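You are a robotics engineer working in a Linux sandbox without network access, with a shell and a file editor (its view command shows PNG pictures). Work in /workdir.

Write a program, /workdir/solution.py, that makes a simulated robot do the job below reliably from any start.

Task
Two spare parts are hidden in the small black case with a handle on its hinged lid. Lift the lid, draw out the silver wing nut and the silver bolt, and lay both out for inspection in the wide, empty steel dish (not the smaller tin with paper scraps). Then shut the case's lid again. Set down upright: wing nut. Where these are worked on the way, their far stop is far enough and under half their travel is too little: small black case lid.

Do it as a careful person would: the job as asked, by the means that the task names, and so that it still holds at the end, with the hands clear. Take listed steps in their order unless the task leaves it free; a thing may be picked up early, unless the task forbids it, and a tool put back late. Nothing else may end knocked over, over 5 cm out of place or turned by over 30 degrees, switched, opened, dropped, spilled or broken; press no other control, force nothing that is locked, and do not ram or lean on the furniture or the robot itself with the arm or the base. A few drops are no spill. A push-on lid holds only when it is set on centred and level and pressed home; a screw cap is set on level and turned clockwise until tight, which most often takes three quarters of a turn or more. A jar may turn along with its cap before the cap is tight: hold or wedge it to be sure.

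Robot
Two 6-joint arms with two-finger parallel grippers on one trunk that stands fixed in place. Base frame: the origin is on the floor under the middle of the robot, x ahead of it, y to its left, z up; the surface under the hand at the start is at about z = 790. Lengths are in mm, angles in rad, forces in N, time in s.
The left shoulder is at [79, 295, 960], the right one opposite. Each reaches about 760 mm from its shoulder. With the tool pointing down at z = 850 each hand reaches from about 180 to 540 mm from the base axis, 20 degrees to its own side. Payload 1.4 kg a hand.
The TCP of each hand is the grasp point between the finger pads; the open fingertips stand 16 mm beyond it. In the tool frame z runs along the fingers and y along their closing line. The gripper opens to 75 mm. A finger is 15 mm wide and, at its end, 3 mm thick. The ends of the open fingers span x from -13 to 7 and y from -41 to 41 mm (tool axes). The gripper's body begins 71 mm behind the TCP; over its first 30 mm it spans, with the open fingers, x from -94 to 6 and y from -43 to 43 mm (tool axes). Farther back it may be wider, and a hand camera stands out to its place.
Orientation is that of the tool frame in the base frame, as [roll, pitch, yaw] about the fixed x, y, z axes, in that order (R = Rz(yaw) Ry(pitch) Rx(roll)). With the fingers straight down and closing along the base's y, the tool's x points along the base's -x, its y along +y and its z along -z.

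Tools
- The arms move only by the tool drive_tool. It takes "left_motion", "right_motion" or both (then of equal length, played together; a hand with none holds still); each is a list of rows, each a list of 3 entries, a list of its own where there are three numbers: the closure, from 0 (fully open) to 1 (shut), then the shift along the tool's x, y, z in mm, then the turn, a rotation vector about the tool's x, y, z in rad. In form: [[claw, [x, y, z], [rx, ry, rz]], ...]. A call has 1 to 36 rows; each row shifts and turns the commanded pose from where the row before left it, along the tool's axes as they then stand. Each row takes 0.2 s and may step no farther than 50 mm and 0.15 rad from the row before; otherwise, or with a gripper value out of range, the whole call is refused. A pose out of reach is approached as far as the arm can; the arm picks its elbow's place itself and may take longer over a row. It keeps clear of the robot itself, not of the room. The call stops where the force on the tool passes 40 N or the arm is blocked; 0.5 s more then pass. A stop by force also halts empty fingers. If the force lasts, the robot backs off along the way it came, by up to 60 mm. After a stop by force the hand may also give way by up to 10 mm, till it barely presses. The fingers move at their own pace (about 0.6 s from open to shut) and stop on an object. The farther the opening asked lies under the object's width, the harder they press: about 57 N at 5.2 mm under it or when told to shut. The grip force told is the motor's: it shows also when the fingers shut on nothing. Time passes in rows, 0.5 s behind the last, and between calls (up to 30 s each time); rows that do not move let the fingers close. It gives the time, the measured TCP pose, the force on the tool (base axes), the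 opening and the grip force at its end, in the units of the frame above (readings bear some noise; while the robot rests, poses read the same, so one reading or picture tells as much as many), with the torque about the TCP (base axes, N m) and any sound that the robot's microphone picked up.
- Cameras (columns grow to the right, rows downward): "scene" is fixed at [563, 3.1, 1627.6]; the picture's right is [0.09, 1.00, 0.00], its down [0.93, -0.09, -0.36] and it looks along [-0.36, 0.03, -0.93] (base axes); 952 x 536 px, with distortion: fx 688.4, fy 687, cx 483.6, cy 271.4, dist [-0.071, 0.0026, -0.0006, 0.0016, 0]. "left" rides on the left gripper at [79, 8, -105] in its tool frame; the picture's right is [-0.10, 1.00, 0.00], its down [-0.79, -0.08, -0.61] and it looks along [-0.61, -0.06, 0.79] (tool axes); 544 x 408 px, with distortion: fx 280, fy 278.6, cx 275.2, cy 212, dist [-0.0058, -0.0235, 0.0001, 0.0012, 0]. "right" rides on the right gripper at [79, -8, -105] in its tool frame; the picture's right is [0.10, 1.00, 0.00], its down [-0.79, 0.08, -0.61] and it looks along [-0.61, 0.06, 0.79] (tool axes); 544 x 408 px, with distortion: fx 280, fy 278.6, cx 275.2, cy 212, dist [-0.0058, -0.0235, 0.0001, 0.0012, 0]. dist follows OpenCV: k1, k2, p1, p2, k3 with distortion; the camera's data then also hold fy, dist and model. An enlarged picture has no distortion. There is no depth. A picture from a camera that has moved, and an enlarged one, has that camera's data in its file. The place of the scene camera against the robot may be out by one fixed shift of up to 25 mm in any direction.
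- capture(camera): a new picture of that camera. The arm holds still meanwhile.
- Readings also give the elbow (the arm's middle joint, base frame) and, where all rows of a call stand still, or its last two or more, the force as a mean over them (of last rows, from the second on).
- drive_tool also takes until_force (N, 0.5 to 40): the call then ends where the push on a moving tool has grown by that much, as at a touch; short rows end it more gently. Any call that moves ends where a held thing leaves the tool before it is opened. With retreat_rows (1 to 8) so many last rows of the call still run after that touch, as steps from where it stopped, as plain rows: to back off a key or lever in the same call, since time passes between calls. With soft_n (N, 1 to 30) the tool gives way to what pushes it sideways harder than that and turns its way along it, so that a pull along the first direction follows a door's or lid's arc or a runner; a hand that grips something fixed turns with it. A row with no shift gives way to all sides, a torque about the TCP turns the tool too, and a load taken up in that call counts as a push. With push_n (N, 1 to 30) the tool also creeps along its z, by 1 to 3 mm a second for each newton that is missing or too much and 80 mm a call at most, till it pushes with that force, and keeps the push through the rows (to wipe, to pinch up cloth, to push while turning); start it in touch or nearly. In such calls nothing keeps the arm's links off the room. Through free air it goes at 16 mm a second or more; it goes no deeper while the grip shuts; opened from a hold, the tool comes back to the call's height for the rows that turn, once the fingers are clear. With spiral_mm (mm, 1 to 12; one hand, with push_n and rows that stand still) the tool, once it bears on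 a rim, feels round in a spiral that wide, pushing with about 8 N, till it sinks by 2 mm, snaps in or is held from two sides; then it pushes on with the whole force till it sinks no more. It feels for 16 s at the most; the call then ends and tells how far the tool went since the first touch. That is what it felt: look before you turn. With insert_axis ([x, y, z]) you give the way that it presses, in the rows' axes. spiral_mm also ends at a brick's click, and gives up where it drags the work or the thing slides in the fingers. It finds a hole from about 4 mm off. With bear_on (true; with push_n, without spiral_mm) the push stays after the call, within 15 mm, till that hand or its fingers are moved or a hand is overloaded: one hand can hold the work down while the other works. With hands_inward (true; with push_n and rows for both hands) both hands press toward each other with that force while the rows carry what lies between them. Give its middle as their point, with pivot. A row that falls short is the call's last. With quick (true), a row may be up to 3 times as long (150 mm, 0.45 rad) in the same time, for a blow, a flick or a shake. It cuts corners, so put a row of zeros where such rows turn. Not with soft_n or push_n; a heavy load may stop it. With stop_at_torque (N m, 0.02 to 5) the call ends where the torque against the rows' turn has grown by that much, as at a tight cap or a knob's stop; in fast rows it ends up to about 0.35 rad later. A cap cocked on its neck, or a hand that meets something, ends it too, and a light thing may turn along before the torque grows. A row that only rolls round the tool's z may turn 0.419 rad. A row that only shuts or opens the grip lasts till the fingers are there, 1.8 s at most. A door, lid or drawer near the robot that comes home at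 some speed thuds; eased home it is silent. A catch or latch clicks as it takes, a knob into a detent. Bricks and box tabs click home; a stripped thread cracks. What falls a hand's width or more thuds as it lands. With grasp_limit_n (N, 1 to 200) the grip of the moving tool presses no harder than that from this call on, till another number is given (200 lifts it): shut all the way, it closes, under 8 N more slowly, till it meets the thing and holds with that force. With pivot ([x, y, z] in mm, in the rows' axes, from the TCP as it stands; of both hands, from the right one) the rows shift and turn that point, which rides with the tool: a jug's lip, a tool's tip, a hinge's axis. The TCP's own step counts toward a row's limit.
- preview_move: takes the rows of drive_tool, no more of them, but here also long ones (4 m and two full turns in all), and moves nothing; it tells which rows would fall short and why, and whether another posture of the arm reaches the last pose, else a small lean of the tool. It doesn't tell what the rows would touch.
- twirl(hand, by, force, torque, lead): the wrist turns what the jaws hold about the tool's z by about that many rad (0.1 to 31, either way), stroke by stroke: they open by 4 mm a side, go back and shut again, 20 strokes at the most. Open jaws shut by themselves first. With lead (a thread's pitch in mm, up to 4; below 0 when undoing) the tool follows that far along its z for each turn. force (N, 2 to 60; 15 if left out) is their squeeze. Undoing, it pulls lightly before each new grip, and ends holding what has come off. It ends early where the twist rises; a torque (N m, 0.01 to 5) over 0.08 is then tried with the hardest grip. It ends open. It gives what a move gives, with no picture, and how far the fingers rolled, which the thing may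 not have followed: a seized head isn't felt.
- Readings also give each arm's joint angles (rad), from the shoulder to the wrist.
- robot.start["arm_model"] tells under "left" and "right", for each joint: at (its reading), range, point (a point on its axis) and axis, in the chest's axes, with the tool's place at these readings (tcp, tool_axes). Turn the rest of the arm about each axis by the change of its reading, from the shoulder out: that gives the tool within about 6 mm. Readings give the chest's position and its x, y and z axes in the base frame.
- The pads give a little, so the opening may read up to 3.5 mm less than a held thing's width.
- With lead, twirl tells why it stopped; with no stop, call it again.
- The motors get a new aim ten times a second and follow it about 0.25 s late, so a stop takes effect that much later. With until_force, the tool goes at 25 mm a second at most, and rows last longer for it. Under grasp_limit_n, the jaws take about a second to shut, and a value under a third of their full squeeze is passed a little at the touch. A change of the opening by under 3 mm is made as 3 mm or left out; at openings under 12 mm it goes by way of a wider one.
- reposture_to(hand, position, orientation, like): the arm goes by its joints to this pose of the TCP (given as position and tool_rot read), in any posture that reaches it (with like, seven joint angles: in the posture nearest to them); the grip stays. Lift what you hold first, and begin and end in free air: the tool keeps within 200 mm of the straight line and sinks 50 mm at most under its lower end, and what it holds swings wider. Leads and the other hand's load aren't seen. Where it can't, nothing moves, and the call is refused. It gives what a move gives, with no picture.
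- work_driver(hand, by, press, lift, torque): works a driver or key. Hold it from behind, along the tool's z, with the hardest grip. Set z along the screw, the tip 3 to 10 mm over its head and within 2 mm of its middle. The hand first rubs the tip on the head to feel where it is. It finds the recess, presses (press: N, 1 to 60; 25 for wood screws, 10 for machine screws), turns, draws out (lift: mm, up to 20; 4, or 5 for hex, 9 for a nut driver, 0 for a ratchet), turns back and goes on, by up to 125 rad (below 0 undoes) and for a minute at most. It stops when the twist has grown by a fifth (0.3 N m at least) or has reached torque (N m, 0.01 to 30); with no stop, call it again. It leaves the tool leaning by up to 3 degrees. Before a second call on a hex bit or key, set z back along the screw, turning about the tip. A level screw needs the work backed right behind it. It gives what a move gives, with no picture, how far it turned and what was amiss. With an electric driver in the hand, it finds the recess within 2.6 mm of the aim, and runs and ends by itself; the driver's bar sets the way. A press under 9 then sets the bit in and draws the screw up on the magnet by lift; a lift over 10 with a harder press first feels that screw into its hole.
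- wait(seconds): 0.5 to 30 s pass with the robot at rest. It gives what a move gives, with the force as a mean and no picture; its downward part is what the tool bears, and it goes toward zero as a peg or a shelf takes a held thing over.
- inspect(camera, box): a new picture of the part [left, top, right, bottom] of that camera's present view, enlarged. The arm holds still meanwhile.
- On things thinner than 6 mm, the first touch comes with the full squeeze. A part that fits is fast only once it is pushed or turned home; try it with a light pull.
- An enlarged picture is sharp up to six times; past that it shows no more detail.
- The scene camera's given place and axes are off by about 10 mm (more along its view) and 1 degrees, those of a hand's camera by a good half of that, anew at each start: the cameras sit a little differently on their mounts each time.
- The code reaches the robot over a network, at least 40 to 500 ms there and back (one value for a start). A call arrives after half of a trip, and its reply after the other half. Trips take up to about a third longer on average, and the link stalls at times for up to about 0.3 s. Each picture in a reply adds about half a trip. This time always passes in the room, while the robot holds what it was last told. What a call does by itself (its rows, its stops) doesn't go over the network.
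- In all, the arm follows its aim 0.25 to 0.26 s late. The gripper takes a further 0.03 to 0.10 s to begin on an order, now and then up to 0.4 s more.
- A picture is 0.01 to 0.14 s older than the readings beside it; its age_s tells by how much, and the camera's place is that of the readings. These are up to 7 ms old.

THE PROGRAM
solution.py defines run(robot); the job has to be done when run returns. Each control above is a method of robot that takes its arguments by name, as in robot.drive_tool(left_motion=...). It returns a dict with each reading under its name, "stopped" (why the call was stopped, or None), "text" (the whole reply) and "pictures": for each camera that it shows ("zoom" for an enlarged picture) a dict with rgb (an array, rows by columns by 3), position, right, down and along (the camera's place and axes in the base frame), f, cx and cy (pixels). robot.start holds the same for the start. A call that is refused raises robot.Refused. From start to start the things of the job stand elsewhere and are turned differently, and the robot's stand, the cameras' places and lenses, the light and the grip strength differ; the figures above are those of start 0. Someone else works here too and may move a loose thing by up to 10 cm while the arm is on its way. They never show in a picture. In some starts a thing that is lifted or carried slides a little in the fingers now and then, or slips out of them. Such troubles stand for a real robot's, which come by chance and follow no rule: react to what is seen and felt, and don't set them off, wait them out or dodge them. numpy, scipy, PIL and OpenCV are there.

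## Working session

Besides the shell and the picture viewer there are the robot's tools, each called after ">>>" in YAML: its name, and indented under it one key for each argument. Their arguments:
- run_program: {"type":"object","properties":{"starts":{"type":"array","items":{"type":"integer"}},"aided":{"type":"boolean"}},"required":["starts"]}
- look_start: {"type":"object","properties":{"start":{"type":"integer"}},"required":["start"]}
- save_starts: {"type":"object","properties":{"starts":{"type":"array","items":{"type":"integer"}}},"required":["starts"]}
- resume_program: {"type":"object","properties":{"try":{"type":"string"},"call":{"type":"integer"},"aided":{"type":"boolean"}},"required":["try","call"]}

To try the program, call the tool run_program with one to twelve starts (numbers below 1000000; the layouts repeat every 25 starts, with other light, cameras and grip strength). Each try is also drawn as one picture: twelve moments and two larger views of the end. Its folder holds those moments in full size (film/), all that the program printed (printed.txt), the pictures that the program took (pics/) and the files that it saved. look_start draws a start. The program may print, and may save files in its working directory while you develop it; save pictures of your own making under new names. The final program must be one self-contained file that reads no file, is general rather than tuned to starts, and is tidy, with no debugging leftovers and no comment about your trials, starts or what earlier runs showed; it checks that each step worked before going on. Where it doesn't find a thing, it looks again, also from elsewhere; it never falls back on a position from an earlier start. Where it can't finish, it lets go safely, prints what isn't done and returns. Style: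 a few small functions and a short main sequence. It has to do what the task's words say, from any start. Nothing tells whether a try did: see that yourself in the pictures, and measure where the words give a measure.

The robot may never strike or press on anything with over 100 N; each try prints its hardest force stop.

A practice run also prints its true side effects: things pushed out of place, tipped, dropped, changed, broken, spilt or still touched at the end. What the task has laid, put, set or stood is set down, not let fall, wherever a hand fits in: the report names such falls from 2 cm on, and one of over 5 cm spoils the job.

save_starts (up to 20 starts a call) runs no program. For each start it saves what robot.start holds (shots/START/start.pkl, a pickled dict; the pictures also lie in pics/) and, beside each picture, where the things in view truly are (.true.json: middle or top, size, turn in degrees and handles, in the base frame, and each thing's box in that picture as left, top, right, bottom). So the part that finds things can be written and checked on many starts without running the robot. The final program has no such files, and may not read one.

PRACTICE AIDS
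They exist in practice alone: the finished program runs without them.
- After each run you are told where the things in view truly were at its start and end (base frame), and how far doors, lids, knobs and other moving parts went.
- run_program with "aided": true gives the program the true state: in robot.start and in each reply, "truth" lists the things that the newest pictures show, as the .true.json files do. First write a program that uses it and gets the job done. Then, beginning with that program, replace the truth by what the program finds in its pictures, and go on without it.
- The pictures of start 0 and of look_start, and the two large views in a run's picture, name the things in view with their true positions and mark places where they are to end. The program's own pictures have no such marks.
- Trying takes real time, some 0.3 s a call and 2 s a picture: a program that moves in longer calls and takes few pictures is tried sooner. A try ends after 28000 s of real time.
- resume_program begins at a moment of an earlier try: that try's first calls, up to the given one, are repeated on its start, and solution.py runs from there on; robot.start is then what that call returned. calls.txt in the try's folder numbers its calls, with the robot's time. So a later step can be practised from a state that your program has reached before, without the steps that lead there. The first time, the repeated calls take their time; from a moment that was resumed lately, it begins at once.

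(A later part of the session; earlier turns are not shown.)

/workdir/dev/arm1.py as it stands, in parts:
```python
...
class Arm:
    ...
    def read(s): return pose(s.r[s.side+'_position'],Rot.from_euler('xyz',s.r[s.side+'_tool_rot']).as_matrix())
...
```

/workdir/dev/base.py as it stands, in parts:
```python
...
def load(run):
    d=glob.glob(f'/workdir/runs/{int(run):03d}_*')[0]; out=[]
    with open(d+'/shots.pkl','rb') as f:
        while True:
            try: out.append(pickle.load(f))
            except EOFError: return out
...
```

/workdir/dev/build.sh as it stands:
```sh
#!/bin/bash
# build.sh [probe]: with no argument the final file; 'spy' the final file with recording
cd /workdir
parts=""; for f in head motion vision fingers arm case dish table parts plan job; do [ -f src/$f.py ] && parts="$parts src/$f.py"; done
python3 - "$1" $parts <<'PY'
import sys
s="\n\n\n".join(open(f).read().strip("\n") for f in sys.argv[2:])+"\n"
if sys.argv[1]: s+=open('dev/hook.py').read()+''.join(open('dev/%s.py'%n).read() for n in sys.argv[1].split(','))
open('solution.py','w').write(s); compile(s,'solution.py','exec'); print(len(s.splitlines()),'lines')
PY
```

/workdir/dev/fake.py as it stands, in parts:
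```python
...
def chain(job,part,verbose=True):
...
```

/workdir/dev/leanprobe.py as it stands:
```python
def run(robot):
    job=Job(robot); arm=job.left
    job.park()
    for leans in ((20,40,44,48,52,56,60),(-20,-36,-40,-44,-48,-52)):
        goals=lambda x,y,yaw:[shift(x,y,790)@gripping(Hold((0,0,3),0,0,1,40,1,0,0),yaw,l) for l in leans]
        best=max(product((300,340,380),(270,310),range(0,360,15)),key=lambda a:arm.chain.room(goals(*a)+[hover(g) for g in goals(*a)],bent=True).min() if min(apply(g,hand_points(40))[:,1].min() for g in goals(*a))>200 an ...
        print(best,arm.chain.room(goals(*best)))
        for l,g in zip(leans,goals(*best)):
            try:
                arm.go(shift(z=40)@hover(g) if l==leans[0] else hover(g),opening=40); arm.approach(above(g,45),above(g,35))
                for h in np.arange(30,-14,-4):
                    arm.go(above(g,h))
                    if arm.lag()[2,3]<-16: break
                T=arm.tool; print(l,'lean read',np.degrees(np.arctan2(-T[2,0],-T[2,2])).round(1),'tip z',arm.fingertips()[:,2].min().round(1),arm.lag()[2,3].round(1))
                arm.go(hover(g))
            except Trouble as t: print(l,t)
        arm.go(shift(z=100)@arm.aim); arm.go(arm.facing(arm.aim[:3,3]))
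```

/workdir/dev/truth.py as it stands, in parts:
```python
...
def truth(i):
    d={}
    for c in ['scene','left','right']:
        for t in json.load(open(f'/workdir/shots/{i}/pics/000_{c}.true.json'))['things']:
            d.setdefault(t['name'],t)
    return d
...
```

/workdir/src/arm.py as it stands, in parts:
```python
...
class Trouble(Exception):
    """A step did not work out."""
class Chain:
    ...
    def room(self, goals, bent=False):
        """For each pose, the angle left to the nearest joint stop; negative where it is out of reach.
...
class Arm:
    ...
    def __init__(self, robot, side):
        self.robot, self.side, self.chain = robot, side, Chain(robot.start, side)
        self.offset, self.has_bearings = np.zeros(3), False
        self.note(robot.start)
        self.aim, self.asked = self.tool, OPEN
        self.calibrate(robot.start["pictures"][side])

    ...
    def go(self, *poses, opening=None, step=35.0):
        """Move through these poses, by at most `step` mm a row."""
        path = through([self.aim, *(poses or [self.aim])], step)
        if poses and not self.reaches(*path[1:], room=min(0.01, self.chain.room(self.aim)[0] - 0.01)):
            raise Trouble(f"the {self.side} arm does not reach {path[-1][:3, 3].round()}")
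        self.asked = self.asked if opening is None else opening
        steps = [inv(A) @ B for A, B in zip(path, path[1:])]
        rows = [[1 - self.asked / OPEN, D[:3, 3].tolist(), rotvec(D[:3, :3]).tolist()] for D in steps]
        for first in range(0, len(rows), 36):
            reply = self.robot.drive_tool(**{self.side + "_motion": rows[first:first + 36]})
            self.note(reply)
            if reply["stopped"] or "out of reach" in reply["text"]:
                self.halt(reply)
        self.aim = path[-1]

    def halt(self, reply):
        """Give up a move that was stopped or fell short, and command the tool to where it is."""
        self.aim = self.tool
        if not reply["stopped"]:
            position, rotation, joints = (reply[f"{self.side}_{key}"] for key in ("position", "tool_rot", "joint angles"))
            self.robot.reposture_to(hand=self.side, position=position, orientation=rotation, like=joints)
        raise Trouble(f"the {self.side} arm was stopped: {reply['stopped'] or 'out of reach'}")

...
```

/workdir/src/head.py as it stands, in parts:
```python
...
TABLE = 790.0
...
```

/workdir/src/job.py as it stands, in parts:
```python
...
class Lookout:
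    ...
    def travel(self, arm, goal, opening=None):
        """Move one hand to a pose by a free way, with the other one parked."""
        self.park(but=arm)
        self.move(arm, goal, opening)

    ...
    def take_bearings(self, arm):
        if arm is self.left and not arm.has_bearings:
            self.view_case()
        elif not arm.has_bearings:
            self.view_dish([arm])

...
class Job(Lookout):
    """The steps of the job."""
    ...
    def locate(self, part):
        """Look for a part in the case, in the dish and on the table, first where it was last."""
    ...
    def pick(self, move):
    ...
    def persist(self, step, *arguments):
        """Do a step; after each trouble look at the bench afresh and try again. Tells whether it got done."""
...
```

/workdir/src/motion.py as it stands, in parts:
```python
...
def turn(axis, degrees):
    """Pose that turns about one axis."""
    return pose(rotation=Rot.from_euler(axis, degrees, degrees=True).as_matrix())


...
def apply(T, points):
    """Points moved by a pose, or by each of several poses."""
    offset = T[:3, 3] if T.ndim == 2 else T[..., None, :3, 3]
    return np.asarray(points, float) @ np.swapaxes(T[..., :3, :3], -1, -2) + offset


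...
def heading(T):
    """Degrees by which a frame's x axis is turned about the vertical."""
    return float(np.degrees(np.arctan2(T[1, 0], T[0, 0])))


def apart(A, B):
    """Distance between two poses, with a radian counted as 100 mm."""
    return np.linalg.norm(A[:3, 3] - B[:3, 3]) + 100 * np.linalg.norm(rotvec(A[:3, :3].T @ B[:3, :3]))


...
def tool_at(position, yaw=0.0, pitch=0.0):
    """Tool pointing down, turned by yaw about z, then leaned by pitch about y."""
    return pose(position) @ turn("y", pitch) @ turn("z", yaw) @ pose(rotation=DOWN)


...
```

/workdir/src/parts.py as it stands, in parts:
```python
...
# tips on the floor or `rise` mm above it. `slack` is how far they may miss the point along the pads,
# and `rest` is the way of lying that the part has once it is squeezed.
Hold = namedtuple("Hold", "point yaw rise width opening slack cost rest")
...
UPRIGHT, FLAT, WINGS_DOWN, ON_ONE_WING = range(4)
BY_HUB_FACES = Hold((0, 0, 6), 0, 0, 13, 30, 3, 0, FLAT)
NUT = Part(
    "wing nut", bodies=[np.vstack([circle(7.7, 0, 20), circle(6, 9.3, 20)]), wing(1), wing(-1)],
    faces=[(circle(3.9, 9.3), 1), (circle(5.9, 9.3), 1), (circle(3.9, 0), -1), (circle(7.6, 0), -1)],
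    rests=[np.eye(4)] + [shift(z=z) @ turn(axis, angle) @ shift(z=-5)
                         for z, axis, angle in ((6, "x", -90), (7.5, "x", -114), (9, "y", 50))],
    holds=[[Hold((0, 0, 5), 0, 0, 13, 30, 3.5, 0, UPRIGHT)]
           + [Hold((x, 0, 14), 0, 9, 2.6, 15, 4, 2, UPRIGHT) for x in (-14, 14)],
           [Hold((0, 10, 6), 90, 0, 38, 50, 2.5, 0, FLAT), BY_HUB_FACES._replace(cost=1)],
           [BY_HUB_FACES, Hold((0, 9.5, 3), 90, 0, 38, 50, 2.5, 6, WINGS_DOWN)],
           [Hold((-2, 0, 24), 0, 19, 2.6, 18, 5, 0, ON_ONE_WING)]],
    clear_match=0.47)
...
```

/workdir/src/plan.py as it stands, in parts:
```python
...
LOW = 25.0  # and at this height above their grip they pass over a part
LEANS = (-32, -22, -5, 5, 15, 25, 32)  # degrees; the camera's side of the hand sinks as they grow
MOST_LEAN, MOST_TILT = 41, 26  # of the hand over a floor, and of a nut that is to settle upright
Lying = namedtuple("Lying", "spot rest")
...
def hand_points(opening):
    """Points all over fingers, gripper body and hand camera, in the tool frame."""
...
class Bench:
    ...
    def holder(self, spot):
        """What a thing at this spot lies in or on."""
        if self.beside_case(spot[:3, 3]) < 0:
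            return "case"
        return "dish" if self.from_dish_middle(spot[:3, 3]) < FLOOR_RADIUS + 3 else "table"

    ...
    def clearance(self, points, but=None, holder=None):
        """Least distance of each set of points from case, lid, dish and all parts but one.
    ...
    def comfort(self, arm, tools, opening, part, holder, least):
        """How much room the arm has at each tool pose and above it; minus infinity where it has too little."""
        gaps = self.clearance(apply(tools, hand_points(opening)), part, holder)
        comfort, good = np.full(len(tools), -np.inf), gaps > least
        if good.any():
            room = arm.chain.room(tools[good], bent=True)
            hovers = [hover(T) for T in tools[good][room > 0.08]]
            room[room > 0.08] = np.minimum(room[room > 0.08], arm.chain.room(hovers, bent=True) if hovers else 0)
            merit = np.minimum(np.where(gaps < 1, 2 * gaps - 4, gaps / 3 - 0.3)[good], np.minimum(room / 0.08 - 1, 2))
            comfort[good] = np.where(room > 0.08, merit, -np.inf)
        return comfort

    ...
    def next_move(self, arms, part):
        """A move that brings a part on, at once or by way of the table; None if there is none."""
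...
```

>>> run_program:
  starts: [33,58]
  aided: true

```text
start 33: the program crashed; ended at 111 s after 106 calls; force stops 0; side effects: none; picture: runs/039_start33/film.png
truly, at the start (base frame, mm): small black case lid middle [401.0, 100.0, 835.0], turned to -0.0 degrees (shut 0.0, open 100.0); screw dish top [320.0, -167.0, 804.0], turned 153.0 degrees; steel parts dish middle [320.0, -167.0, 811.0], turned 153.0 degrees; small black case middle [400.0, 100.0, 808.0], turned -90.0 degrees; short white plate middle [565.0, 330.0, 795.0], turned 1.0 degrees; batch card middle [565.0, 40.0, 791.0], turned -87.0 degrees; scrap tin middle [580.0, -250.0, 820.0], turned -90.0 degrees
truly, at the end (base frame, mm): small black case lid middle [401.0, 100.0, 835.0], turned to -0.0 degrees (shut 0.0, open 100.0); screw dish top [320.0, -167.0, 804.0], turned 153.0 degrees; short white plate middle [565.0, 330.0, 795.0], turned 1.0 degrees; small black case middle [400.0, 100.0, 808.0], turned -90.0 degrees; batch card middle [565.0, 40.0, 791.0], turned -87.0 degrees; steel parts dish middle [320.0, -167.0, 811.0], turned 153.0 degrees; copper lid middle [670.0, 550.0, 797.0], turned -90.0 degrees; clear jar middle [750.0, 400.0, 861.0], turned -94.0 degrees; tampon bundle middle [764.0, 184.0, 849.0], turned 50.0 degrees; rubber stamp middle [710.0, 80.0, 829.0], turned -90.0 degrees; clear jar middle [790.0, 190.0, 861.0], turned -78.0 degrees; tampon bundle middle [602.0, 709.0, 849.0], turned -80.0 degrees; tampon bundle middle [798.0, 215.0, 849.0], turned -20.0 degrees
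truly, parts that move: small black case lid turns from 0 (shut) to 100 (open) degrees: -0 at the start, -0 to -0 on the way, -0 at the end
(380, 310, 300) [0.9 0.8 0.7 0.7 0.6 0.6 0.5]
20 lean read 19.8 tip z 788.8 -8.9
40 lean read 40.4 tip z 789.5 -9.6
44 lean read 44.2 tip z 789.6 -9.7
48 lean read 48.5 tip z 789.6 -9.6
52 lean read 53.2 tip z 789.8 -9.7
56 lean read 55.7 tip z 789.9 -10.1
Traceback (most recent call last):
  File "solution.py", line 1615, in run
    arm.go(above(g,h))
    ~~~~~~^^^^^^^^^^^^
  File "solution.py", line 1602, in _g
    if np.linalg.norm(d)>17 or r>5: print('   [call %d LAG %s %s rot %.1f at %s q %s]'%(s.robot.n,s.side,d,r,s.tool[:3,3],s.robot.last[s.side+'_joint angles']))
                                                                                                                          ~~~~~~~~~~~~^^^^^^^^^^^^^^^^^^^^^^^^
TypeError: 'function' object is not subscriptable

start 58: the program crashed; ended at 102 s after 106 calls; force stops 0; side effects: none; picture: runs/039_start58/film.png
truly, at the start (base frame, mm): small black case lid middle [400.0, 100.0, 835.0], turned to -0.0 degrees (shut 0.0, open 100.0); screw dish top [320.0, -167.0, 804.0], turned 153.0 degrees; steel parts dish middle [320.0, -167.0, 811.0], turned 153.0 degrees; small black case middle [400.0, 100.0, 808.0], turned -90.0 degrees; short white plate middle [565.0, 330.0, 795.0], turned 1.0 degrees; batch card middle [565.0, 40.0, 791.0], turned -87.0 degrees; liner paper wad middle [560.0, -240.0, 801.0]; scrap tin middle [580.0, -250.0, 820.0], turned -90.0 degrees; liner paper wad middle [578.0, -270.0, 803.0]; liner paper wad middle [599.0, -243.0, 799.0]; rubber stamp middle [710.0, 80.0, 829.0], turned -90.0 degrees
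truly, at the end (base frame, mm): small black case lid middle [400.0, 100.0, 835.0], turned to -0.0 degrees (shut 0.0, open 100.0); screw dish top [320.0, -167.0, 804.0], turned 153.0 degrees; short white plate middle [565.0, 330.0, 795.0], turned 1.0 degrees; small black case middle [400.0, 100.0, 808.0], turned -90.0 degrees; batch card middle [565.0, 40.0, 791.0], turned -87.0 degrees; steel parts dish middle [320.0, -167.0, 811.0], turned 153.0 degrees; copper lid middle [670.0, 550.0, 797.0], turned -90.0 degrees; clear jar middle [750.0, 400.0, 861.0], turned -94.0 degrees; tampon bundle middle [764.0, 184.0, 849.0], turned 50.0 degrees; rubber stamp middle [710.0, 80.0, 829.0], turned -90.0 degrees; clear jar middle [790.0, 190.0, 861.0], turned -78.0 degrees; tampon bundle middle [602.0, 709.0, 849.0], turned -80.0 degrees; tampon bundle middle [798.0, 215.0, 849.0], turned -20.0 degrees
truly, parts that move: small black case lid turns from 0 (shut) to 100 (open) degrees: -0 at the start, -0 to -0 on the way, -0 at the end
(380, 310, 300) [0.9 0.8 0.7 0.7 0.6 0.6 0.5]
20 lean read 19.8 tip z 788.8 -8.9
40 lean read 40.0 tip z 789.2 -9.5
44 lean read 43.8 tip z 789.6 -9.8
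48 lean read 48.4 tip z 789.8 -9.9
52 lean read 53.0 tip z 790.1 -10.0
56 lean read 55.7 tip z 789.8 -10.0
Traceback (most recent call last):
  File "solution.py", line 1615, in run
    arm.go(above(g,h))
    ~~~~~~^^^^^^^^^^^^
  File "solution.py", line 1602, in _g
    if np.linalg.norm(d)>17 or r>5: print('   [call %d LAG %s %s rot %.1f at %s q %s]'%(s.robot.n,s.side,d,r,s.tool[:3,3],s.robot.last[s.side+'_joint angles']))
                                                                                                                          ~~~~~~~~~~~~^^^^^^^^^^^^^^^^^^^^^^^^
TypeError: 'function' object is not subscriptable
```

```bash
cd /workdir && sed -i 's/job=Job(robot); arm=job.left/job=Job(Spy(robot)); arm=job.left/; s/((20,40,44,48,52,56,60),(-20,-36,-40,-44,-48,-52))/((20,54,57,60,63),(-20,-40,-44,-47,-50,-53))/' dev/leanprobe.py && dev/build.sh leanprobe
```

```text
1620 lines
```

>>> run_program:
  starts: [33,9]
  aided: true

```text
start 33: the program ran to its end; ended at 168 s after 152 calls; force stops 0; side effects: none; picture: runs/040_start33/film.png
truly, at the start (base frame, mm): small black case lid middle [401.0, 100.0, 835.0], turned to -0.0 degrees (shut 0.0, open 100.0); screw dish top [320.0, -167.0, 804.0], turned 153.0 degrees; steel parts dish middle [320.0, -167.0, 811.0], turned 153.0 degrees; small black case middle [400.0, 100.0, 808.0], turned -90.0 degrees; short white plate middle [565.0, 330.0, 795.0], turned 1.0 degrees; batch card middle [565.0, 40.0, 791.0], turned -87.0 degrees; scrap tin middle [580.0, -250.0, 820.0], turned -90.0 degrees
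truly, at the end (base frame, mm): small black case lid middle [401.0, 100.0, 835.0], turned to -0.0 degrees (shut 0.0, open 100.0); screw dish top [320.0, -167.0, 804.0], turned 153.0 degrees; small black case middle [400.0, 100.0, 808.0], turned -90.0 degrees; short white plate middle [565.0, 330.0, 795.0], turned 1.0 degrees; steel parts dish middle [320.0, -167.0, 811.0], turned 153.0 degrees; batch card middle [565.0, 40.0, 791.0], turned -87.0 degrees; copper lid middle [670.0, 550.0, 797.0], turned -90.0 degrees; clear jar middle [750.0, 400.0, 861.0], turned -94.0 degrees
truly, parts that move: small black case lid turns from 0 (shut) to 100 (open) degrees: -0 at the start, -0 to -0 on the way, -0 at the end
(380, 310, 300) [0.9 0.6 0.5 0.5 0.4]
20 lean read 19.9 tip z 789.0 -9.1
54 lean read 54.9 tip z 790.0 -9.9
57 lean read 56.2 tip z 791.2 -11.3
   [call 61 LAG left [ -4.5  -3.4 -18.3] rot 1.7 at [374.3 331.1 811.9] q [-0.485, 0.387, 0.0, 2.307, 0.356, 0.548, -1.461]]
60 lean read 58.7 tip z 798.0 -18.3
   [call 73 LAG left [ -3.4  -2.7 -17.2] rot 0.8 at [372.4 331.7 822.3] q [-0.518, 0.387, 0.0, 2.29, 0.436, 0.482, -1.541]]
63 lean read 62.4 tip z 809.1 -17.2
(340, 310, 105) [0.6 0.8 0.8 0.8 0.7 0.7]
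-20 lean read -20.7 tip z 790.6 -10.7
-40 lean read -40.3 tip z 795.1 -15.5
   [call 118 LAG left [ -0.8  -0.  -17.1] rot 1.4 at [338.2 319.8 820. ] q [-0.6, 0.581, 0.0, 2.175, 0.703, 0.834, 1.108]]
-44 lean read -45.3 tip z 805.1 -17.1
   [call 130 LAG left [ -1.7  -1.5 -18.8] rot 1.5 at [338.8 322.2 825.5] q [-0.621, 0.606, 0.0, 2.152, 0.744, 0.791, 1.066]]
-47 lean read -48.3 tip z 810.6 -18.8
-50 lean read -51.2 tip z 816.4 -16.5
   [call 149 LAG left [ -1.8  -0.5 -19.3] rot 1.9 at [338.3 323.4 837.6] q [-0.651, 0.663, 0.0, 2.098, 0.862, 0.709, 0.967]]
-53 lean read -54.8 tip z 823.4 -19.3

start 9: the program ran to its end; ended at 189 s after 156 calls; force stops 0; side effects: none; picture: runs/040_start9/film.png
truly, at the start (base frame, mm): small black case lid middle [401.0, 100.0, 835.0], turned to -0.0 degrees (shut 0.0, open 100.0); screw dish top [361.0, -253.0, 804.0], turned 68.0 degrees; small black case middle [400.0, 100.0, 808.0], turned -90.0 degrees; steel parts dish middle [361.0, -253.0, 811.0], turned 68.0 degrees; short white plate middle [565.0, 330.0, 795.0], turned 1.0 degrees; batch card middle [565.0, 40.0, 791.0], turned -87.0 degrees; liner paper wad middle [560.0, -241.0, 801.0]; scrap tin middle [580.0, -250.0, 820.0], turned -90.0 degrees; liner paper wad middle [578.0, -270.0, 803.0]; liner paper wad middle [599.0, -243.0, 799.0]; rubber stamp middle [710.0, 80.0, 829.0], turned -90.0 degrees
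truly, at the end (base frame, mm): small black case lid middle [401.0, 100.0, 835.0], turned to -0.0 degrees (shut 0.0, open 100.0); screw dish top [361.0, -253.0, 804.0], turned 68.0 degrees; short white plate middle [565.0, 330.0, 795.0], turned 1.0 degrees; small black case middle [400.0, 100.0, 808.0], turned -90.0 degrees; steel parts dish middle [361.0, -253.0, 811.0], turned 68.0 degrees; batch card middle [565.0, 40.0, 791.0], turned -87.0 degrees; copper lid middle [670.0, 550.0, 797.0], turned -90.0 degrees; clear jar middle [750.0, 400.0, 861.0], turned -94.0 degrees
truly, parts that move: small black case lid turns from 0 (shut) to 100 (open) degrees: -0 at the start, -0 to -0 on the way, -0 at the end
(380, 310, 300) [0.9 0.6 0.5 0.5 0.4]
20 lean read 20.1 tip z 787.8 -7.9
54 lean read 53.9 tip z 787.0 -7.1
57 lean read 56.1 tip z 790.6 -10.8
   [call 61 LAG left [ -4.1  -4.  -17.1] rot 1.8 at [373.9 331.7 810.7] q [-0.485, 0.389, 0.0, 2.306, 0.365, 0.553, -1.47]]
60 lean read 58.4 tip z 796.7 -17.1
63 lean read 62.2 tip z 808.2 -16.4
(340, 310, 105) [0.6 0.8 0.8 0.8 0.7 0.7]
-20 lean read -20.2 tip z 789.4 -9.4
-40 lean read -39.5 tip z 792.3 -12.6
   [call 119 LAG left [ -3.1  -2.4 -16.9] rot 1.0 at [340.5 322.2 815.8] q [-0.599, 0.583, 0.0, 2.175, 0.684, 0.852, 1.141]]
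-44 lean read -44.0 tip z 800.8 -16.9
   [call 132 LAG left [ -4.2  -2.7 -19.2] rot 1.6 at [341.3 323.4 821.9] q [-0.616, 0.613, 0.0, 2.143, 0.738, 0.805, 1.101]]
-47 lean read -47.4 tip z 806.9 -19.2
   [call 143 LAG left [ -2.6  -1.6 -17.6] rot 1.5 at [339.4 323.4 828.1] q [-0.634, 0.641, 0.0, 2.119, 0.799, 0.763, 1.04]]
-50 lean read -50.8 tip z 813.3 -17.6
   [call 153 LAG left [ -2.4  -1.  -19.9] rot 1.7 at [338.9 323.9 834.2] q [-0.648, 0.672, 0.0, 2.093, 0.859, 0.719, 0.984]]
-53 lean read -54.3 tip z 819.7 -19.9
```

```bash
cd /workdir && python3 - <<'E'
p='src/parts.py'; s=open(p).read()
s=s.replace('''BY_HUB_FACES = Hold((0, 0, 6), 0, 0, 13, 30, 3, 0, FLAT)
''','')
s=s.replace('''           [Hold((0, 10, 6), 90, 0, 38, 50, 2.5, 0, FLAT), BY_HUB_FACES._replace(cost=1)],
           [BY_HUB_FACES, Hold((0, 9.5, 3), 90, 0, 38, 50, 2.5, 6, WINGS_DOWN)],
''','''           [Hold((0, 10, 6), 90, 0, 38, 50, 2.5, 0, FLAT), Hold((0, 0, 6), 0, 0, 13, 30, 3, 0, FLAT)],
           [Hold((0, 9.5, 3), 90, 0, 38, 50, 2.5, 0, WINGS_DOWN), Hold((0, 0, 6), 0, 0, 13, 30, 3, 0, WINGS_DOWN)],
''')
s=s.replace("# and `rest` is the way of lying that the part has once it is squeezed.","# and `rest` is the way in which the part lies.")
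open(p,'w').write(s)
p='src/plan.py'; s=open(p).read()
s=s.replace("LEANS = (-32, -22,","LEANS = (-33, -22,").replace("MOST_LEAN, MOST_TILT = 41, 26","MOST_LEAN, MOST_TILT = 56, 26")
s=s.replace('''        comfort, good = np.full(len(tools), -np.inf), gaps > least
''','''        comfort, good = np.full(len(tools), -np.inf), gaps > least
        for barred in arm.barred:
            good &= [apart(T, barred) > 75 for T in tools]
''')
open(p,'w').write(s)
p='src/arm.py'; s=open(p).read()
s=s.replace("self.offset, self.has_bearings = np.zeros(3), False","self.offset, self.has_bearings, self.barred = np.zeros(3), False, []")
s=s.replace("                self.halt(reply)\n","                self.halt(reply, path[-1])\n")
s=s.replace('''    def halt(self, reply):
        """Give up a move that was stopped or fell short, and command the tool to where it is."""
        self.aim = self.tool
        if not reply["stopped"]:
''','''    def halt(self, reply, goal):
        """Give up a move that was stopped or fell short, and command the tool to where it is."""
        self.aim = self.tool
        if not reply["stopped"]:
            self.barred.append(goal)
''')
open(p,'w').write(s)
E
cat > dev/dropmany.py <<'E'
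# practice harness: lets the nut fall several times and lays it out again
import os
START=int(os.getcwd().split('start')[-1].split('/')[0]); RNG=np.random.default_rng(START)
_fill=Job.fill_dish
def _f(s):
    if getattr(s,'been',0): return
    s.been=1
    for k in range(4):
        def take():
            if NUT not in s.bench.parts: s.locate(NUT)
            for _ in range(3):
                m=s.bench.next_move(s.arms,NUT)
                if not m: raise Trouble('no move')
                if m.arm.has_bearings: return s.pick(m)
                s.take_bearings(m.arm)
        if not s.persist(take): return
        arm=s.load.arm; where=['table','case','table','dish'][(k+START)%4]
        for _ in range(200):
            p={'table':lambda:np.array(s.bench.free[RNG.integers(len(s.bench.free))]),'case':lambda:s.bench.case[:2,3]+RNG.uniform(-1,1,2)*(15,35),'dish':lambda:s.bench.dish[:2,3]+RNG.uniform(-15,15,2)}[where]()
            g=tool_at((*p,TABLE+{'table':50,'case':62,'dish':68}[where]),RNG.uniform(-180,180))@turn('x',RNG.choice([-38,38]))
            if arm.chain.room(g,bent=True)[0]>.15 and s.bench.clearance(apply(g,hand_points(30)))>8 and apply(g,hand_points(30))[:,2].min()>TABLE+15 and (where!='table' or abs(p[1]-s.bench.case[1,3]+150)<45): break
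            if _==150: where='table'
        def drop():
            s.travel(arm,g); arm.go(opening=30); arm.go(opening=0)
        try: drop()
        except s.mishaps as t: print(t); arm.go(opening=30); arm.go(opening=0)
        s.unsure=True; s.troubles=0; n=s.robot.n; print('DROPPED',where,p)
        ok=s.persist(s.lay_out,NUT)
        x=s.robot.truth['wing nut']; print('DROP result',ok,'calls',s.robot.n-n,x['centre'],x['tilt'])
        if not ok: return
Job.fill_dish=_f
Job.shut_lid=lambda s:None
_loc=Job.locate
def _l(s,part):
    try: _loc(s,part)
    finally:
        x=s.robot.truth.get(part.name,{}); c=s.robot.truth.get('small black case',{}); y=s.bench.parts.get(part)
        print('LOCATED',y and (s.bench.holder(y.spot),(y.spot-s.bench.case)[:3,3].round().tolist(),round(heading(y.spot)),y.rest),'truth',np.subtract(x.get('centre',0),c.get('centre',0)),x.get('yaw'),x.get('tilt'))
Job.locate=_l
E
dev/build.sh spy,dropmany; cd dev; cat cover.py | head -50
```

```text
1683 lines
from fake import *
# cover.py mode n seed
mode=sys.argv[1]; rng=np.random.default_rng(int(sys.argv[3])); jobs={}; ok=0; n=0; T=0
while n<int(sys.argv[2]):
    i=int(rng.integers(15)); job=setup(i); b=job.bench
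    part=NUT if mode[0]=='n' else BOLT; rest=int(mode[2]) if len(mode)>2 else 0
    if part is BOLT: b.parts[NUT]=Lying(b.floor('dish')@shift(-20,15)@turn('z',120),0)
    for _ in range(999):
        yaw=rng.uniform(0,360) if mode[1]!='k' else 90+rng.uniform(-15,15)
        if mode[1] in 'ck': spot=b.floor('case')@shift(*rng.uniform(-1,1,2)*(37,67))@turn('z',yaw); h='case'
        if mode[1]=='d': spot=b.floor('dish')@shift(*rng.uniform(-55,55,2))@turn('z',yaw); h='dish'
        if mode[1]=='t': spot=shift(b.case[0,3]+rng.uniform(-110,60),rng.uniform(b.dish[1,3],b.case[1,3]),TABLE)@turn('z',yaw); h='table'
        P=apply(spot@part.rests[rest],part.points); gap=b.clearance(P,part,h)
        if b.holder(spot)==h and gap>-0.5 and (h!='table' or b.from_dish_middle(spot[:3,3])>78): break
    b.parts[part]=Lying(spot,rest); t=time.time(); 
    if job.laid_out(part): out=[b.next_move(job.arms,part) and 'again']
    else: out=chain(job,part)
    n+=1; good=out[-1] is not None; ok+=good; T+=time.time()-t
    if not good or len(sys.argv)>4: print(i,(inv(b.floor(h if h!='table' else 'case'))@spot)[:2,3].round(),round(yaw),'gap %.0f'%gap,' | '.join(map(str,out)))
print(mode,ok,'of',n,'%.1fs each'%(T/n))
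```

```bash
cd /workdir/dev && export OMP_NUM_THREADS=1 OPENBLAS_NUM_THREADS=1; (timeout 500 python3 cover.py nt2 16 1 v > /tmp/c1.txt 2>&1 &  timeout 500 python3 cover.py nc2 16 1 v > /tmp/c2.txt 2>&1; wait); cut -c1-220 /tmp/c1.txt /tmp/c2.txt
```

```text
7 [-85. -16.] 342 gap 25 left (0, 0, 6) [180.  15. 180.] gap12 -> table r2 [460. 240.] 0 lean14 | left (0, 9.5, 3) [-180.  -33.  -90.] gap61 -> table r0 [ 400. -100.] -140 lean56 | right (0, 0, 5) [180.   5.  -0.] gap12 
7 [ -19. -212.] 271 gap 18 left (0, 0, 6) [165.  24. 174.] gap14 -> table r2 [440. 240.] 0 lean25 | left (0, 9.5, 3) [-180.  -33.  -90.] gap71 -> table r0 [ 400. -100.] -140 lean56 | right (0, 0, 5) [180.   5.  -0.] gap1
6 [ -75. -256.] 145 gap 33 right (0, 9.5, 3) [180.   5.  90.] gap5 -> table r2 [ 440. -120.] 40 lean5 | right (0, 9.5, 3) [-180.  -33.  -90.] gap29 -> table r0 [ 420. -120.] -80 lean56 | right (0, 0, 5) [180.   5. 180.] 
11 [ -62. -167.] 270 gap 72 right (0, 9.5, 3) [180.   5. -90.] gap33 -> table r2 [ 400. -100.] 40 lean4 | right (0, 9.5, 3) [-180.  -33.  -90.] gap38 -> table r0 [400. -80.] -59 lean56 | right (0, 0, 5) [180.   5. 180.] 
1 [  13. -156.] 346 gap 69 right (0, 0, 6) [172.  15. 178.] gap49 -> table r2 [380. -60.] 40 lean14 | right (0, 9.5, 3) [-180.  -33.  -90.] gap52 -> table r0 [360. -60.] -59 lean56 | right (0, 0, 5) [180.   5. 180.] gap1
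14 [-83.  -6.] 100 gap 35 left (0, 9.5, 3) [-180.  -33.  -90.] gap40 -> table r0 [340. 240.] -140 lean56 | left (0, 0, 5) [180.   5.  -0.] gap33 -> dish r0 [321. -66.] -160 lean4
6 [  35. -141.] 231 gap 62 left (0, 0, 6) [-165.   24.    6.] gap18 -> table r2 [440. -20.] -160 lean24 | right (0, 9.5, 3) [-180.  -33.  -90.] gap6 -> table r0 [ 420. -120.] -80 lean56 | right (0, 0, 5) [180.   5. 180.]
7 [  33. -155.] 94 gap 68 right (0, 9.5, 3) [180.  15.  90.] gap28 -> table r2 [ 400. -100.] 40 lean14 | right (0, 9.5, 3) [-180.  -33.  -90.] gap38 -> table r0 [400. -80.] -59 lean56 | right (0, 0, 5) [180.   5. 180.] g
10 [-85. -47.] 271 gap 31 left (0, 0, 6) [180.   5. 180.] gap14 -> table r2 [360. 280.] 0 lean4 | left (0, 9.5, 3) [-180.  -33.  -90.] gap62 -> table r0 [340.  20.] -140 lean56 | left (0, 0, 5) [180.   5. 180.] gap11 -> 
7 [ -73. -114.] 101 gap 47 left (0, 9.5, 3) [180.   5.  90.] gap14 -> table r2 [400. 220.] 0 lean5 | left (0, 9.5, 3) [-180.  -33.  -90.] gap52 -> table r0 [ 400. -100.] -140 lean56 | right (0, 0, 5) [180.   5.  -0.] gap
12 [ -84. -117.] 347 gap 32 left (0, 9.5, 3) [180.  15.  90.] gap11 -> table r2 [340. 120.] 119 lean14 | left (0, 9.5, 3) [-180.  -33.  -90.] gap58 -> table r0 [340.  60.] -140 lean56 | left (0, 0, 5) [180.   5. 180.] ga
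12 [-38. -92.] 322 gap 4 left (0, 9.5, 3) [180.  -5.  90.] gap8 -> table r2 [340.  60.] 119 lean-4 | left (0, 9.5, 3) [-180.  -33.  -90.] gap14 -> table r0 [340.  60.] -140 lean56 | left (0, 0, 5) [180.   5. 180.] gap20 
13 [-74. -53.] 277 gap 19 left (0, 0, 6) [180.  15. 180.] gap7 -> table r2 [400. 280.] 0 lean14 | left (0, 9.5, 3) [-180.  -33.  -90.] gap59 -> table r0 [380. -40.] -140 lean56 | right (0, 0, 5) [180.   5.  -0.] gap15 ->
0 [-56. -60.] 135 gap 7 left (0, 9.5, 3) [-180.  -33.  -90.] gap8 -> table r0 [400. 240.] -100 lean56 | left (0, 0, 5) [180.   5. 180.] gap17 -> dish r0 [375. -72.] 59 lean4
11 [-109. -240.] 143 gap 24 left (0, 0, 6) [180.  25.  -0.] gap16 -> table r2 [380. -20.] 59 lean24 | right (0, 9.5, 3) [-180.  -33.  -90.] gap31 -> table r0 [400. -80.] -59 lean56 | right (0, 0, 5) [180.   5. 180.] gap1
2 [ -92. -100.] 152 gap 52 left (0, 9.5, 3) [180.   5. -90.] gap30 -> table r2 [380.  20.] 119 lean4 | left (0, 9.5, 3) [-180.  -33.  -90.] gap14 -> table r0 [380.   0.] -140 lean56 | right (0, 0, 5) [180.   5.  -0.] gap
nt2 16 of 16 14.0s each
7 [  3. -23.] 271 gap 8 left (0, 0, 6) [176.   5. 180.] gap9 -> table r2 [440. 240.] 0 lean4 | left (0, 9.5, 3) [-180.  -33.  -90.] gap71 -> table r0 [ 400. -100.] -140 lean56 | right (0, 0, 5) [180.   5.  -0.] gap12 -> 
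7 [-15.  -6.] 284 gap 1 left (0, 0, 6) [180.  15. 180.] gap2 -> table r2 [460. 240.] 0 lean14 | left (0, 9.5, 3) [-180.  -33.  -90.] gap61 -> table r0 [ 400. -100.] -140 lean56 | right (0, 0, 5) [180.   5.  -0.] gap12 ->
14 [-17. -45.] 195 gap 5 left (0, 0, 6) [-176.   15.    1.] gap-0 -> table r2 [300. 240.] 160 lean15 | left (0, 9.5, 3) [180.   5. -90.] gap13 -> table r2 [300. 240.] -40 lean4 | left (0, 9.5, 3) [-180.  -33.  -90.] gap5
2 [  1. -51.] 349 gap 8 left (0, 0, 6) [-171.   25. -176.] gap1 -> table r2 [420. 280.] 0 lean25 | left (0, 9.5, 3) [-180.  -33.  -90.] gap62 -> table r0 [380.   0.] -140 lean56 | right (0, 0, 5) [180.   5.  -0.] gap16 -
6 [ 2. -5.] 14 gap 0 left (0, 9.5, 3) [180.  32.  90.] gap-1 -> table r2 [ 440. -120.] 40 lean32 | right (0, 9.5, 3) [-180.  -33.  -90.] gap29 -> table r0 [ 420. -120.] -80 lean56 | right (0, 0, 5) [180.   5. 180.] gap16
9 [-23.  41.] 283 gap 2 None
5 [ -2. -30.] 316 gap 10 left (0, 0, 6) [180.  25. 180.] gap2 -> table r2 [360. 200.] -19 lean25 | left (0, 9.5, 3) [-180.  -33.  -90.] gap33 -> table r0 [360.  40.] -100 lean56 | left (0, 0, 5) [180.   5. 180.] gap10 ->
2 [-16. -38.] 301 gap 12 left (0, 0, 6) [176.   5. 180.] gap-1 -> table r2 [420. 280.] 0 lean4 | left (0, 9.5, 3) [-180.  -33.  -90.] gap62 -> table r0 [380.   0.] -140 lean56 | right (0, 0, 5) [180.   5.  -0.] gap16 -> 
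10 [-25. -17.] 297 gap 4 None
9 [ 14. -43.] 114 gap 2 right (0, 0, 6) [-166.    5. -179.] gap2 -> table r2 [ 340. -120.] 40 lean4 | right (0, 9.5, 3) [-180.  -33.  -90.] gap56 -> table r0 [ 360. -120.] -80 lean56 | right (0, 0, 5) [180.   5.  -0.] ga
8 [ 10. -16.] 38 gap 8 right (0, 0, 6) [180.  32. 180.] gap1 -> table r2 [300. -40.] 40 lean31 | right (0, 9.5, 3) [-180.  -33.  -90.] gap49 -> table r0 [320. -20.] -59 lean56 | right (0, 0, 5) [180.   5. 180.] gap17 -> 
5 [11. -9.] 261 gap 3 left (0, 0, 6) [172.  15. 178.] gap4 -> table r2 [360. 200.] -19 lean14 | left (0, 9.5, 3) [-180.  -33.  -90.] gap33 -> table r0 [360.  40.] -100 lean56 | left (0, 0, 5) [180.   5. 180.] gap10 -> di
13 [19. 27.] 93 gap 1 left (0, 0, 6) [172.  15.  -2.] gap-0 -> table r2 [380.   0.] 119 lean15 | left (0, 9.5, 3) [-180.  -33.  -90.] gap22 -> table r0 [380. -40.] -140 lean56 | right (0, 0, 5) [180.   5.  -0.] gap15 -> 
13 [ 17. -18.] 302 gap 0 left (0, 0, 6) [165.  24. 174.] gap4 -> table r2 [400. 280.] 0 lean25 | left (0, 9.5, 3) [-180.  -33.  -90.] gap59 -> table r0 [380. -40.] -140 lean56 | right (0, 0, 5) [180.   5.  -0.] gap15 -> 
4 [-14. -25.] 102 gap 7 left (0, 0, 6) [180.   5.  -0.] gap4 -> table r2 [380. -40.] -120 lean4 | right (0, 9.5, 3) [180.   5. -90.] gap24 -> table r2 [380. -60.] 59 lean4 | right (0, 9.5, 3) [-180.  -33.  -90.] gap18 ->
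6 [19. 13.] 285 gap 1 left (0, 0, 6) [165.  24. 174.] gap-1 -> table r2 [460. 240.] 0 lean25 | left (0, 9.5, 3) [-180.  -33.  -90.] gap61 -> table r0 [ 460. -120.] -140 lean56 | right (0, 0, 5) [180.   5.  -0.] gap19 -> 
nc2 14 of 16 9.3s each
```

>>> run_program:
  starts: [33,61,62]
  aided: true

```text
start 33: the program ran to its end; ended at 461 s after 327 calls; force stops 0; side effects: none; picture: runs/041_start33/film.png
truly, at the start (base frame, mm): small black case lid middle [401.0, 100.0, 835.0], turned to -0.0 degrees (shut 0.0, open 100.0); screw dish top [320.0, -167.0, 804.0], turned 153.0 degrees; steel parts dish middle [320.0, -167.0, 811.0], turned 153.0 degrees; small black case middle [400.0, 100.0, 808.0], turned -90.0 degrees; short white plate middle [565.0, 330.0, 795.0], turned 1.0 degrees; batch card middle [565.0, 40.0, 791.0], turned -87.0 degrees; scrap tin middle [580.0, -250.0, 820.0], turned -90.0 degrees
truly, at the end (base frame, mm): small black case lid middle [459.0, 100.0, 865.0], turned to 100.0 degrees (shut 0.0, open 100.0); wing nut middle [318.0, -189.0, 814.0], turned -162.0 degrees; screw dish top [320.0, -167.0, 804.0], turned 153.0 degrees; bolt middle [403.0, 129.0, 803.0], turned -89.0 degrees; steel parts dish middle [320.0, -167.0, 811.0], turned 153.0 degrees; short white plate middle [565.0, 330.0, 795.0], turned 1.0 degrees
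truly, parts that move: small black case lid turns from 0 (shut) to 100 (open) degrees: -0 at the start, -0 to 100 on the way, 100 at the end; start button slides from 0 (shut) to 5 (open) mm: -0 at the start, -0 to -0 on the way, -0 at the end; stop button slides from 0 (shut) to 5 (open) mm: -0 at the start, -0 to -0 on the way, -0 at the end; jog button slides from 0 (shut) to 5 (open) mm: -0 at the start, -0 to -0 on the way, -0 at the end
LOCATED ('case', [-2.0, -35.0, 4.0], -94, 0) truth [  0. -35.  -4.] -90.0 0
DROPPED case [381.7  43.1]
LOCATED ('case', [-7.0, -21.0, 4.0], 127, 0) truth [ -5. -22.  -4.] -50.0 0
Trouble: the right arm does not reach [393.  54. 869.].
DROP result True calls 55 [320.0, -188.0, 814.0] 0
DROPPED table [380. -40.]
LOCATED ('table', [25.0, -95.0, 2.0], -65, 0) truth [ 30. -94.  -8.] 118.0 0
DROP result True calls 48 [322.0, -190.0, 814.0] 0
DROPPED dish [ 312.2 -190.3]
LOCATED ('dish', [-78.0, -268.0, 14.0], -110, 0) truth [ -71. -270.    6.] -113.0 0
DROP result True calls 44 [317.0, -191.0, 814.0] 0
DROPPED table [360. -60.]
LOCATED ('table', [-34.0, -137.0, 0.0], -118, 0) truth [ -29. -137.   -8.] -121.0 0
DROP result True calls 48 [318.0, -189.0, 814.0] 0
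Not done: the bolt is not laid out in the dish; the lid is not shut.
cpu 104

start 61: the program ran to its end; ended at 839 s after 486 calls; force stops 0; side effects: wing nut tipped; picture: runs/041_start61/film.png
truly, at the start (base frame, mm): small black case lid middle [451.0, 100.0, 835.0], turned to -0.0 degrees (shut 0.0, open 100.0); screw dish top [414.0, -225.0, 804.0], turned 92.0 degrees; small black case middle [450.0, 100.0, 808.0], turned -90.0 degrees; steel parts dish middle [414.0, -225.0, 811.0], turned 92.0 degrees; batch card middle [615.0, 40.0, 791.0], turned -87.0 degrees; short white plate middle [615.0, 330.0, 795.0], turned 1.0 degrees; liner paper wad middle [610.0, -241.0, 801.0]
truly, at the end (base frame, mm): small black case lid middle [510.0, 100.0, 865.0], turned to 100.0 degrees (shut 0.0, open 100.0); wing nut middle [447.0, -143.0, 795.0], turned 20.0 degrees; screw dish top [414.0, -225.0, 804.0], turned 92.0 degrees; bolt middle [453.0, 128.0, 803.0], turned -89.0 degrees; steel parts dish middle [414.0, -225.0, 811.0], turned 92.0 degrees
truly, parts that move: small black case lid turns from 0 (shut) to 100 (open) degrees: -0 at the start, -0 to 100 on the way, 100 at the end
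LOCATED ('case', [-1.0, -36.0, 4.0], 89, 0) truth [  0. -35.  -4.] -90.0 0
DROPPED case [451.8  72.6]
LOCATED ('case', [-9.0, -32.0, 4.0], 177, 1) truth [ -7. -36.  -8.] -2.0 90
Trouble: the wing nut is not where it was.
LOCATED ('case', [-9.0, -32.0, 4.0], 178, 1) truth [ -7. -36.  -8.] -2.0 90
Trouble: the wing nut is not where it was.
LOCATED ('case', [-9.0, -32.0, 4.0], 178, 1) truth [ -7. -36.  -8.] -2.0 90
Trouble: the fingers did not shut on the wing nut.
LOCATED ('case', [-9.0, -29.0, 3.0], 175, 1) truth [ -8. -34.  -8.] -5.0 90
Trouble: the wing nut is not where it was.
LOCATED ('case', [-9.0, -29.0, 3.0], 175, 1) truth [ -8. -34.  -8.] -5.0 90
Trouble: the wing nut is not where it was.
LOCATED ('case', [-9.0, -29.0, 4.0], 174, 1) truth [ -8. -34.  -8.] -5.0 90
Trouble: the wing nut is not where it was.
LOCATED ('case', [-9.0, -29.0, 4.0], 174, 1) truth [ -8. -34.  -8.] -5.0 90
DROP result True calls 250 [413.0, -248.0, 814.0] 0
DROPPED table [380. -60.]
LOCATED ('table', [-65.0, -169.0, -1.0], -175, 1) truth [ -70. -161.  -12.] 6.0 90
Trouble: the wing nut is not where it was.
LOCATED ('table', [-13.0, -239.0, -2.0], -167, 2) truth [ -14. -237.  -13.] 14.0 114
Trouble: the fingers did not shut on the wing nut.
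LOCATED ('case', [-35.0, -55.0, 5.0], -45, 2) truth [ -10. -238.  -12.] 19.0 90
Trouble: no hand can take the wing nut where it lies.
LOCATED ('case', [-35.0, -55.0, 5.0], -46, 2) truth [ -10. -238.  -12.] 19.0 90
Trouble: no hand can take the wing nut where it lies.
LOCATED ('case', [-34.0, -56.0, 4.0], -42, 2) truth [ -10. -238.  -12.] 19.0 90
Trouble: no hand can take the wing nut where it lies.
LOCATED ('case', [-35.0, -56.0, 4.0], -46, 2) truth [ -10. -238.  -12.] 19.0 90
Trouble: no hand can take the wing nut where it lies.
LOCATED ('case', [-37.0, -55.0, 5.0], -49, 2) truth [ -10. -238.  -12.] 19.0 90
Trouble: no hand can take the wing nut where it lies.
LOCATED ('table', [-9.0, -239.0, -2.0], -164, 1) truth [ -10. -238.  -12.] 19.0 90
Trouble: the fingers did not shut on the wing nut.
DROP result False calls 151 [447.0, -143.0, 795.0] 114
Not done: the wing nut is not laid out in the dish; the bolt is not laid out in the dish; the lid is not shut.
cpu 386

start 62: the program ran to its end; ended at 852 s after 539 calls; force stops 0; side effects: wing nut tipped; picture: runs/041_start62/film.png
truly, at the start (base frame, mm): small black case lid middle [451.0, 150.0, 835.0], turned to -0.0 degrees (shut 0.0, open 100.0); screw dish top [377.0, -75.0, 804.0], turned 12.0 degrees; steel parts dish middle [377.0, -75.0, 811.0], turned 12.0 degrees; small black case middle [450.0, 150.0, 808.0], turned -90.0 degrees; short white plate middle [615.0, 380.0, 795.0], turned 1.0 degrees; batch card middle [615.0, 90.0, 791.0], turned -87.0 degrees; liner paper wad middle [610.0, -191.0, 801.0]; scrap tin middle [630.0, -200.0, 820.0], turned -90.0 degrees; liner paper wad middle [628.0, -220.0, 803.0]; liner paper wad middle [649.0, -193.0, 799.0]
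truly, at the end (base frame, mm): small black case lid middle [507.0, 150.0, 865.0], turned to 100.0 degrees (shut 0.0, open 100.0); wing nut middle [391.0, 178.0, 796.0], turned 141.0 degrees; screw dish top [377.0, -75.0, 804.0], turned 12.0 degrees; bolt middle [450.0, 180.0, 803.0], turned -90.0 degrees
truly, parts that move: small black case lid turns from 0 (shut) to 100 (open) degrees: -0 at the start, -0 to 100 on the way, 100 at the end
LOCATED ('case', [0.0, -35.0, 3.0], 90, 0) truth [  0. -35.  -4.] -90.0 0
DROPPED table [420.  40.]
LOCATED ('table', [-58.0, -132.0, 2.0], 54, 0) truth [ -61. -131.   -8.] 56.0 0
Trouble: the wing nut is not where it was.
LOCATED ('table', [-117.0, -110.0, 1.0], -122, 0) truth [-121. -112.   -8.] 60.0 0
DROP result True calls 58 [364.0, -52.0, 814.0] 0
DROPPED dish [408.9 -73. ]
LOCATED ('dish', [-58.0, -260.0, 14.0], -154, 1) truth [ -48. -261.    2.] 30.0 90
Trouble: the fingers did not shut on the wing nut.
LOCATED ('table', [-67.0, 20.0, 1.0], -57, 2) truth [-63.  24. -13.] 123.0 114
Trouble: the fingers did not shut on the wing nut.
LOCATED ('table', [-65.0, 20.0, -0.0], -54, 2) truth [-60.  27. -13.] 126.0 114
Trouble: the fingers did not shut on the wing nut.
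LOCATED ('table', [-63.0, 20.0, 0.0], -56, 1) truth [-58.  26. -11.] 125.0 90
Trouble: the fingers did not shut on the wing nut.
LOCATED ('table', [-62.0, 18.0, -1.0], -52, 1) truth [-58.  24. -12.] 128.0 90
Trouble: the fingers did not shut on the wing nut.
LOCATED ('table', [-62.0, 20.0, 0.0], -54, 2) truth [-58.  26. -13.] 126.0 114
Trouble: the fingers did not shut on the wing nut.
LOCATED ('table', [-62.0, 19.0, 2.0], -55, 1) truth [-58.  26. -12.] 126.0 90
Trouble: the fingers did not shut on the wing nut.
LOCATED ('table', [-61.0, 23.0, 2.0], -43, 1) truth [-58.  27. -12.] 129.0 108
Trouble: the fingers did not shut on the wing nut.
DROP result False calls 390 [391.0, 178.0, 796.0] 90
Not done: the wing nut is not laid out in the dish; the bolt is not laid out in the dish; the lid is not shut.
cpu 265
```

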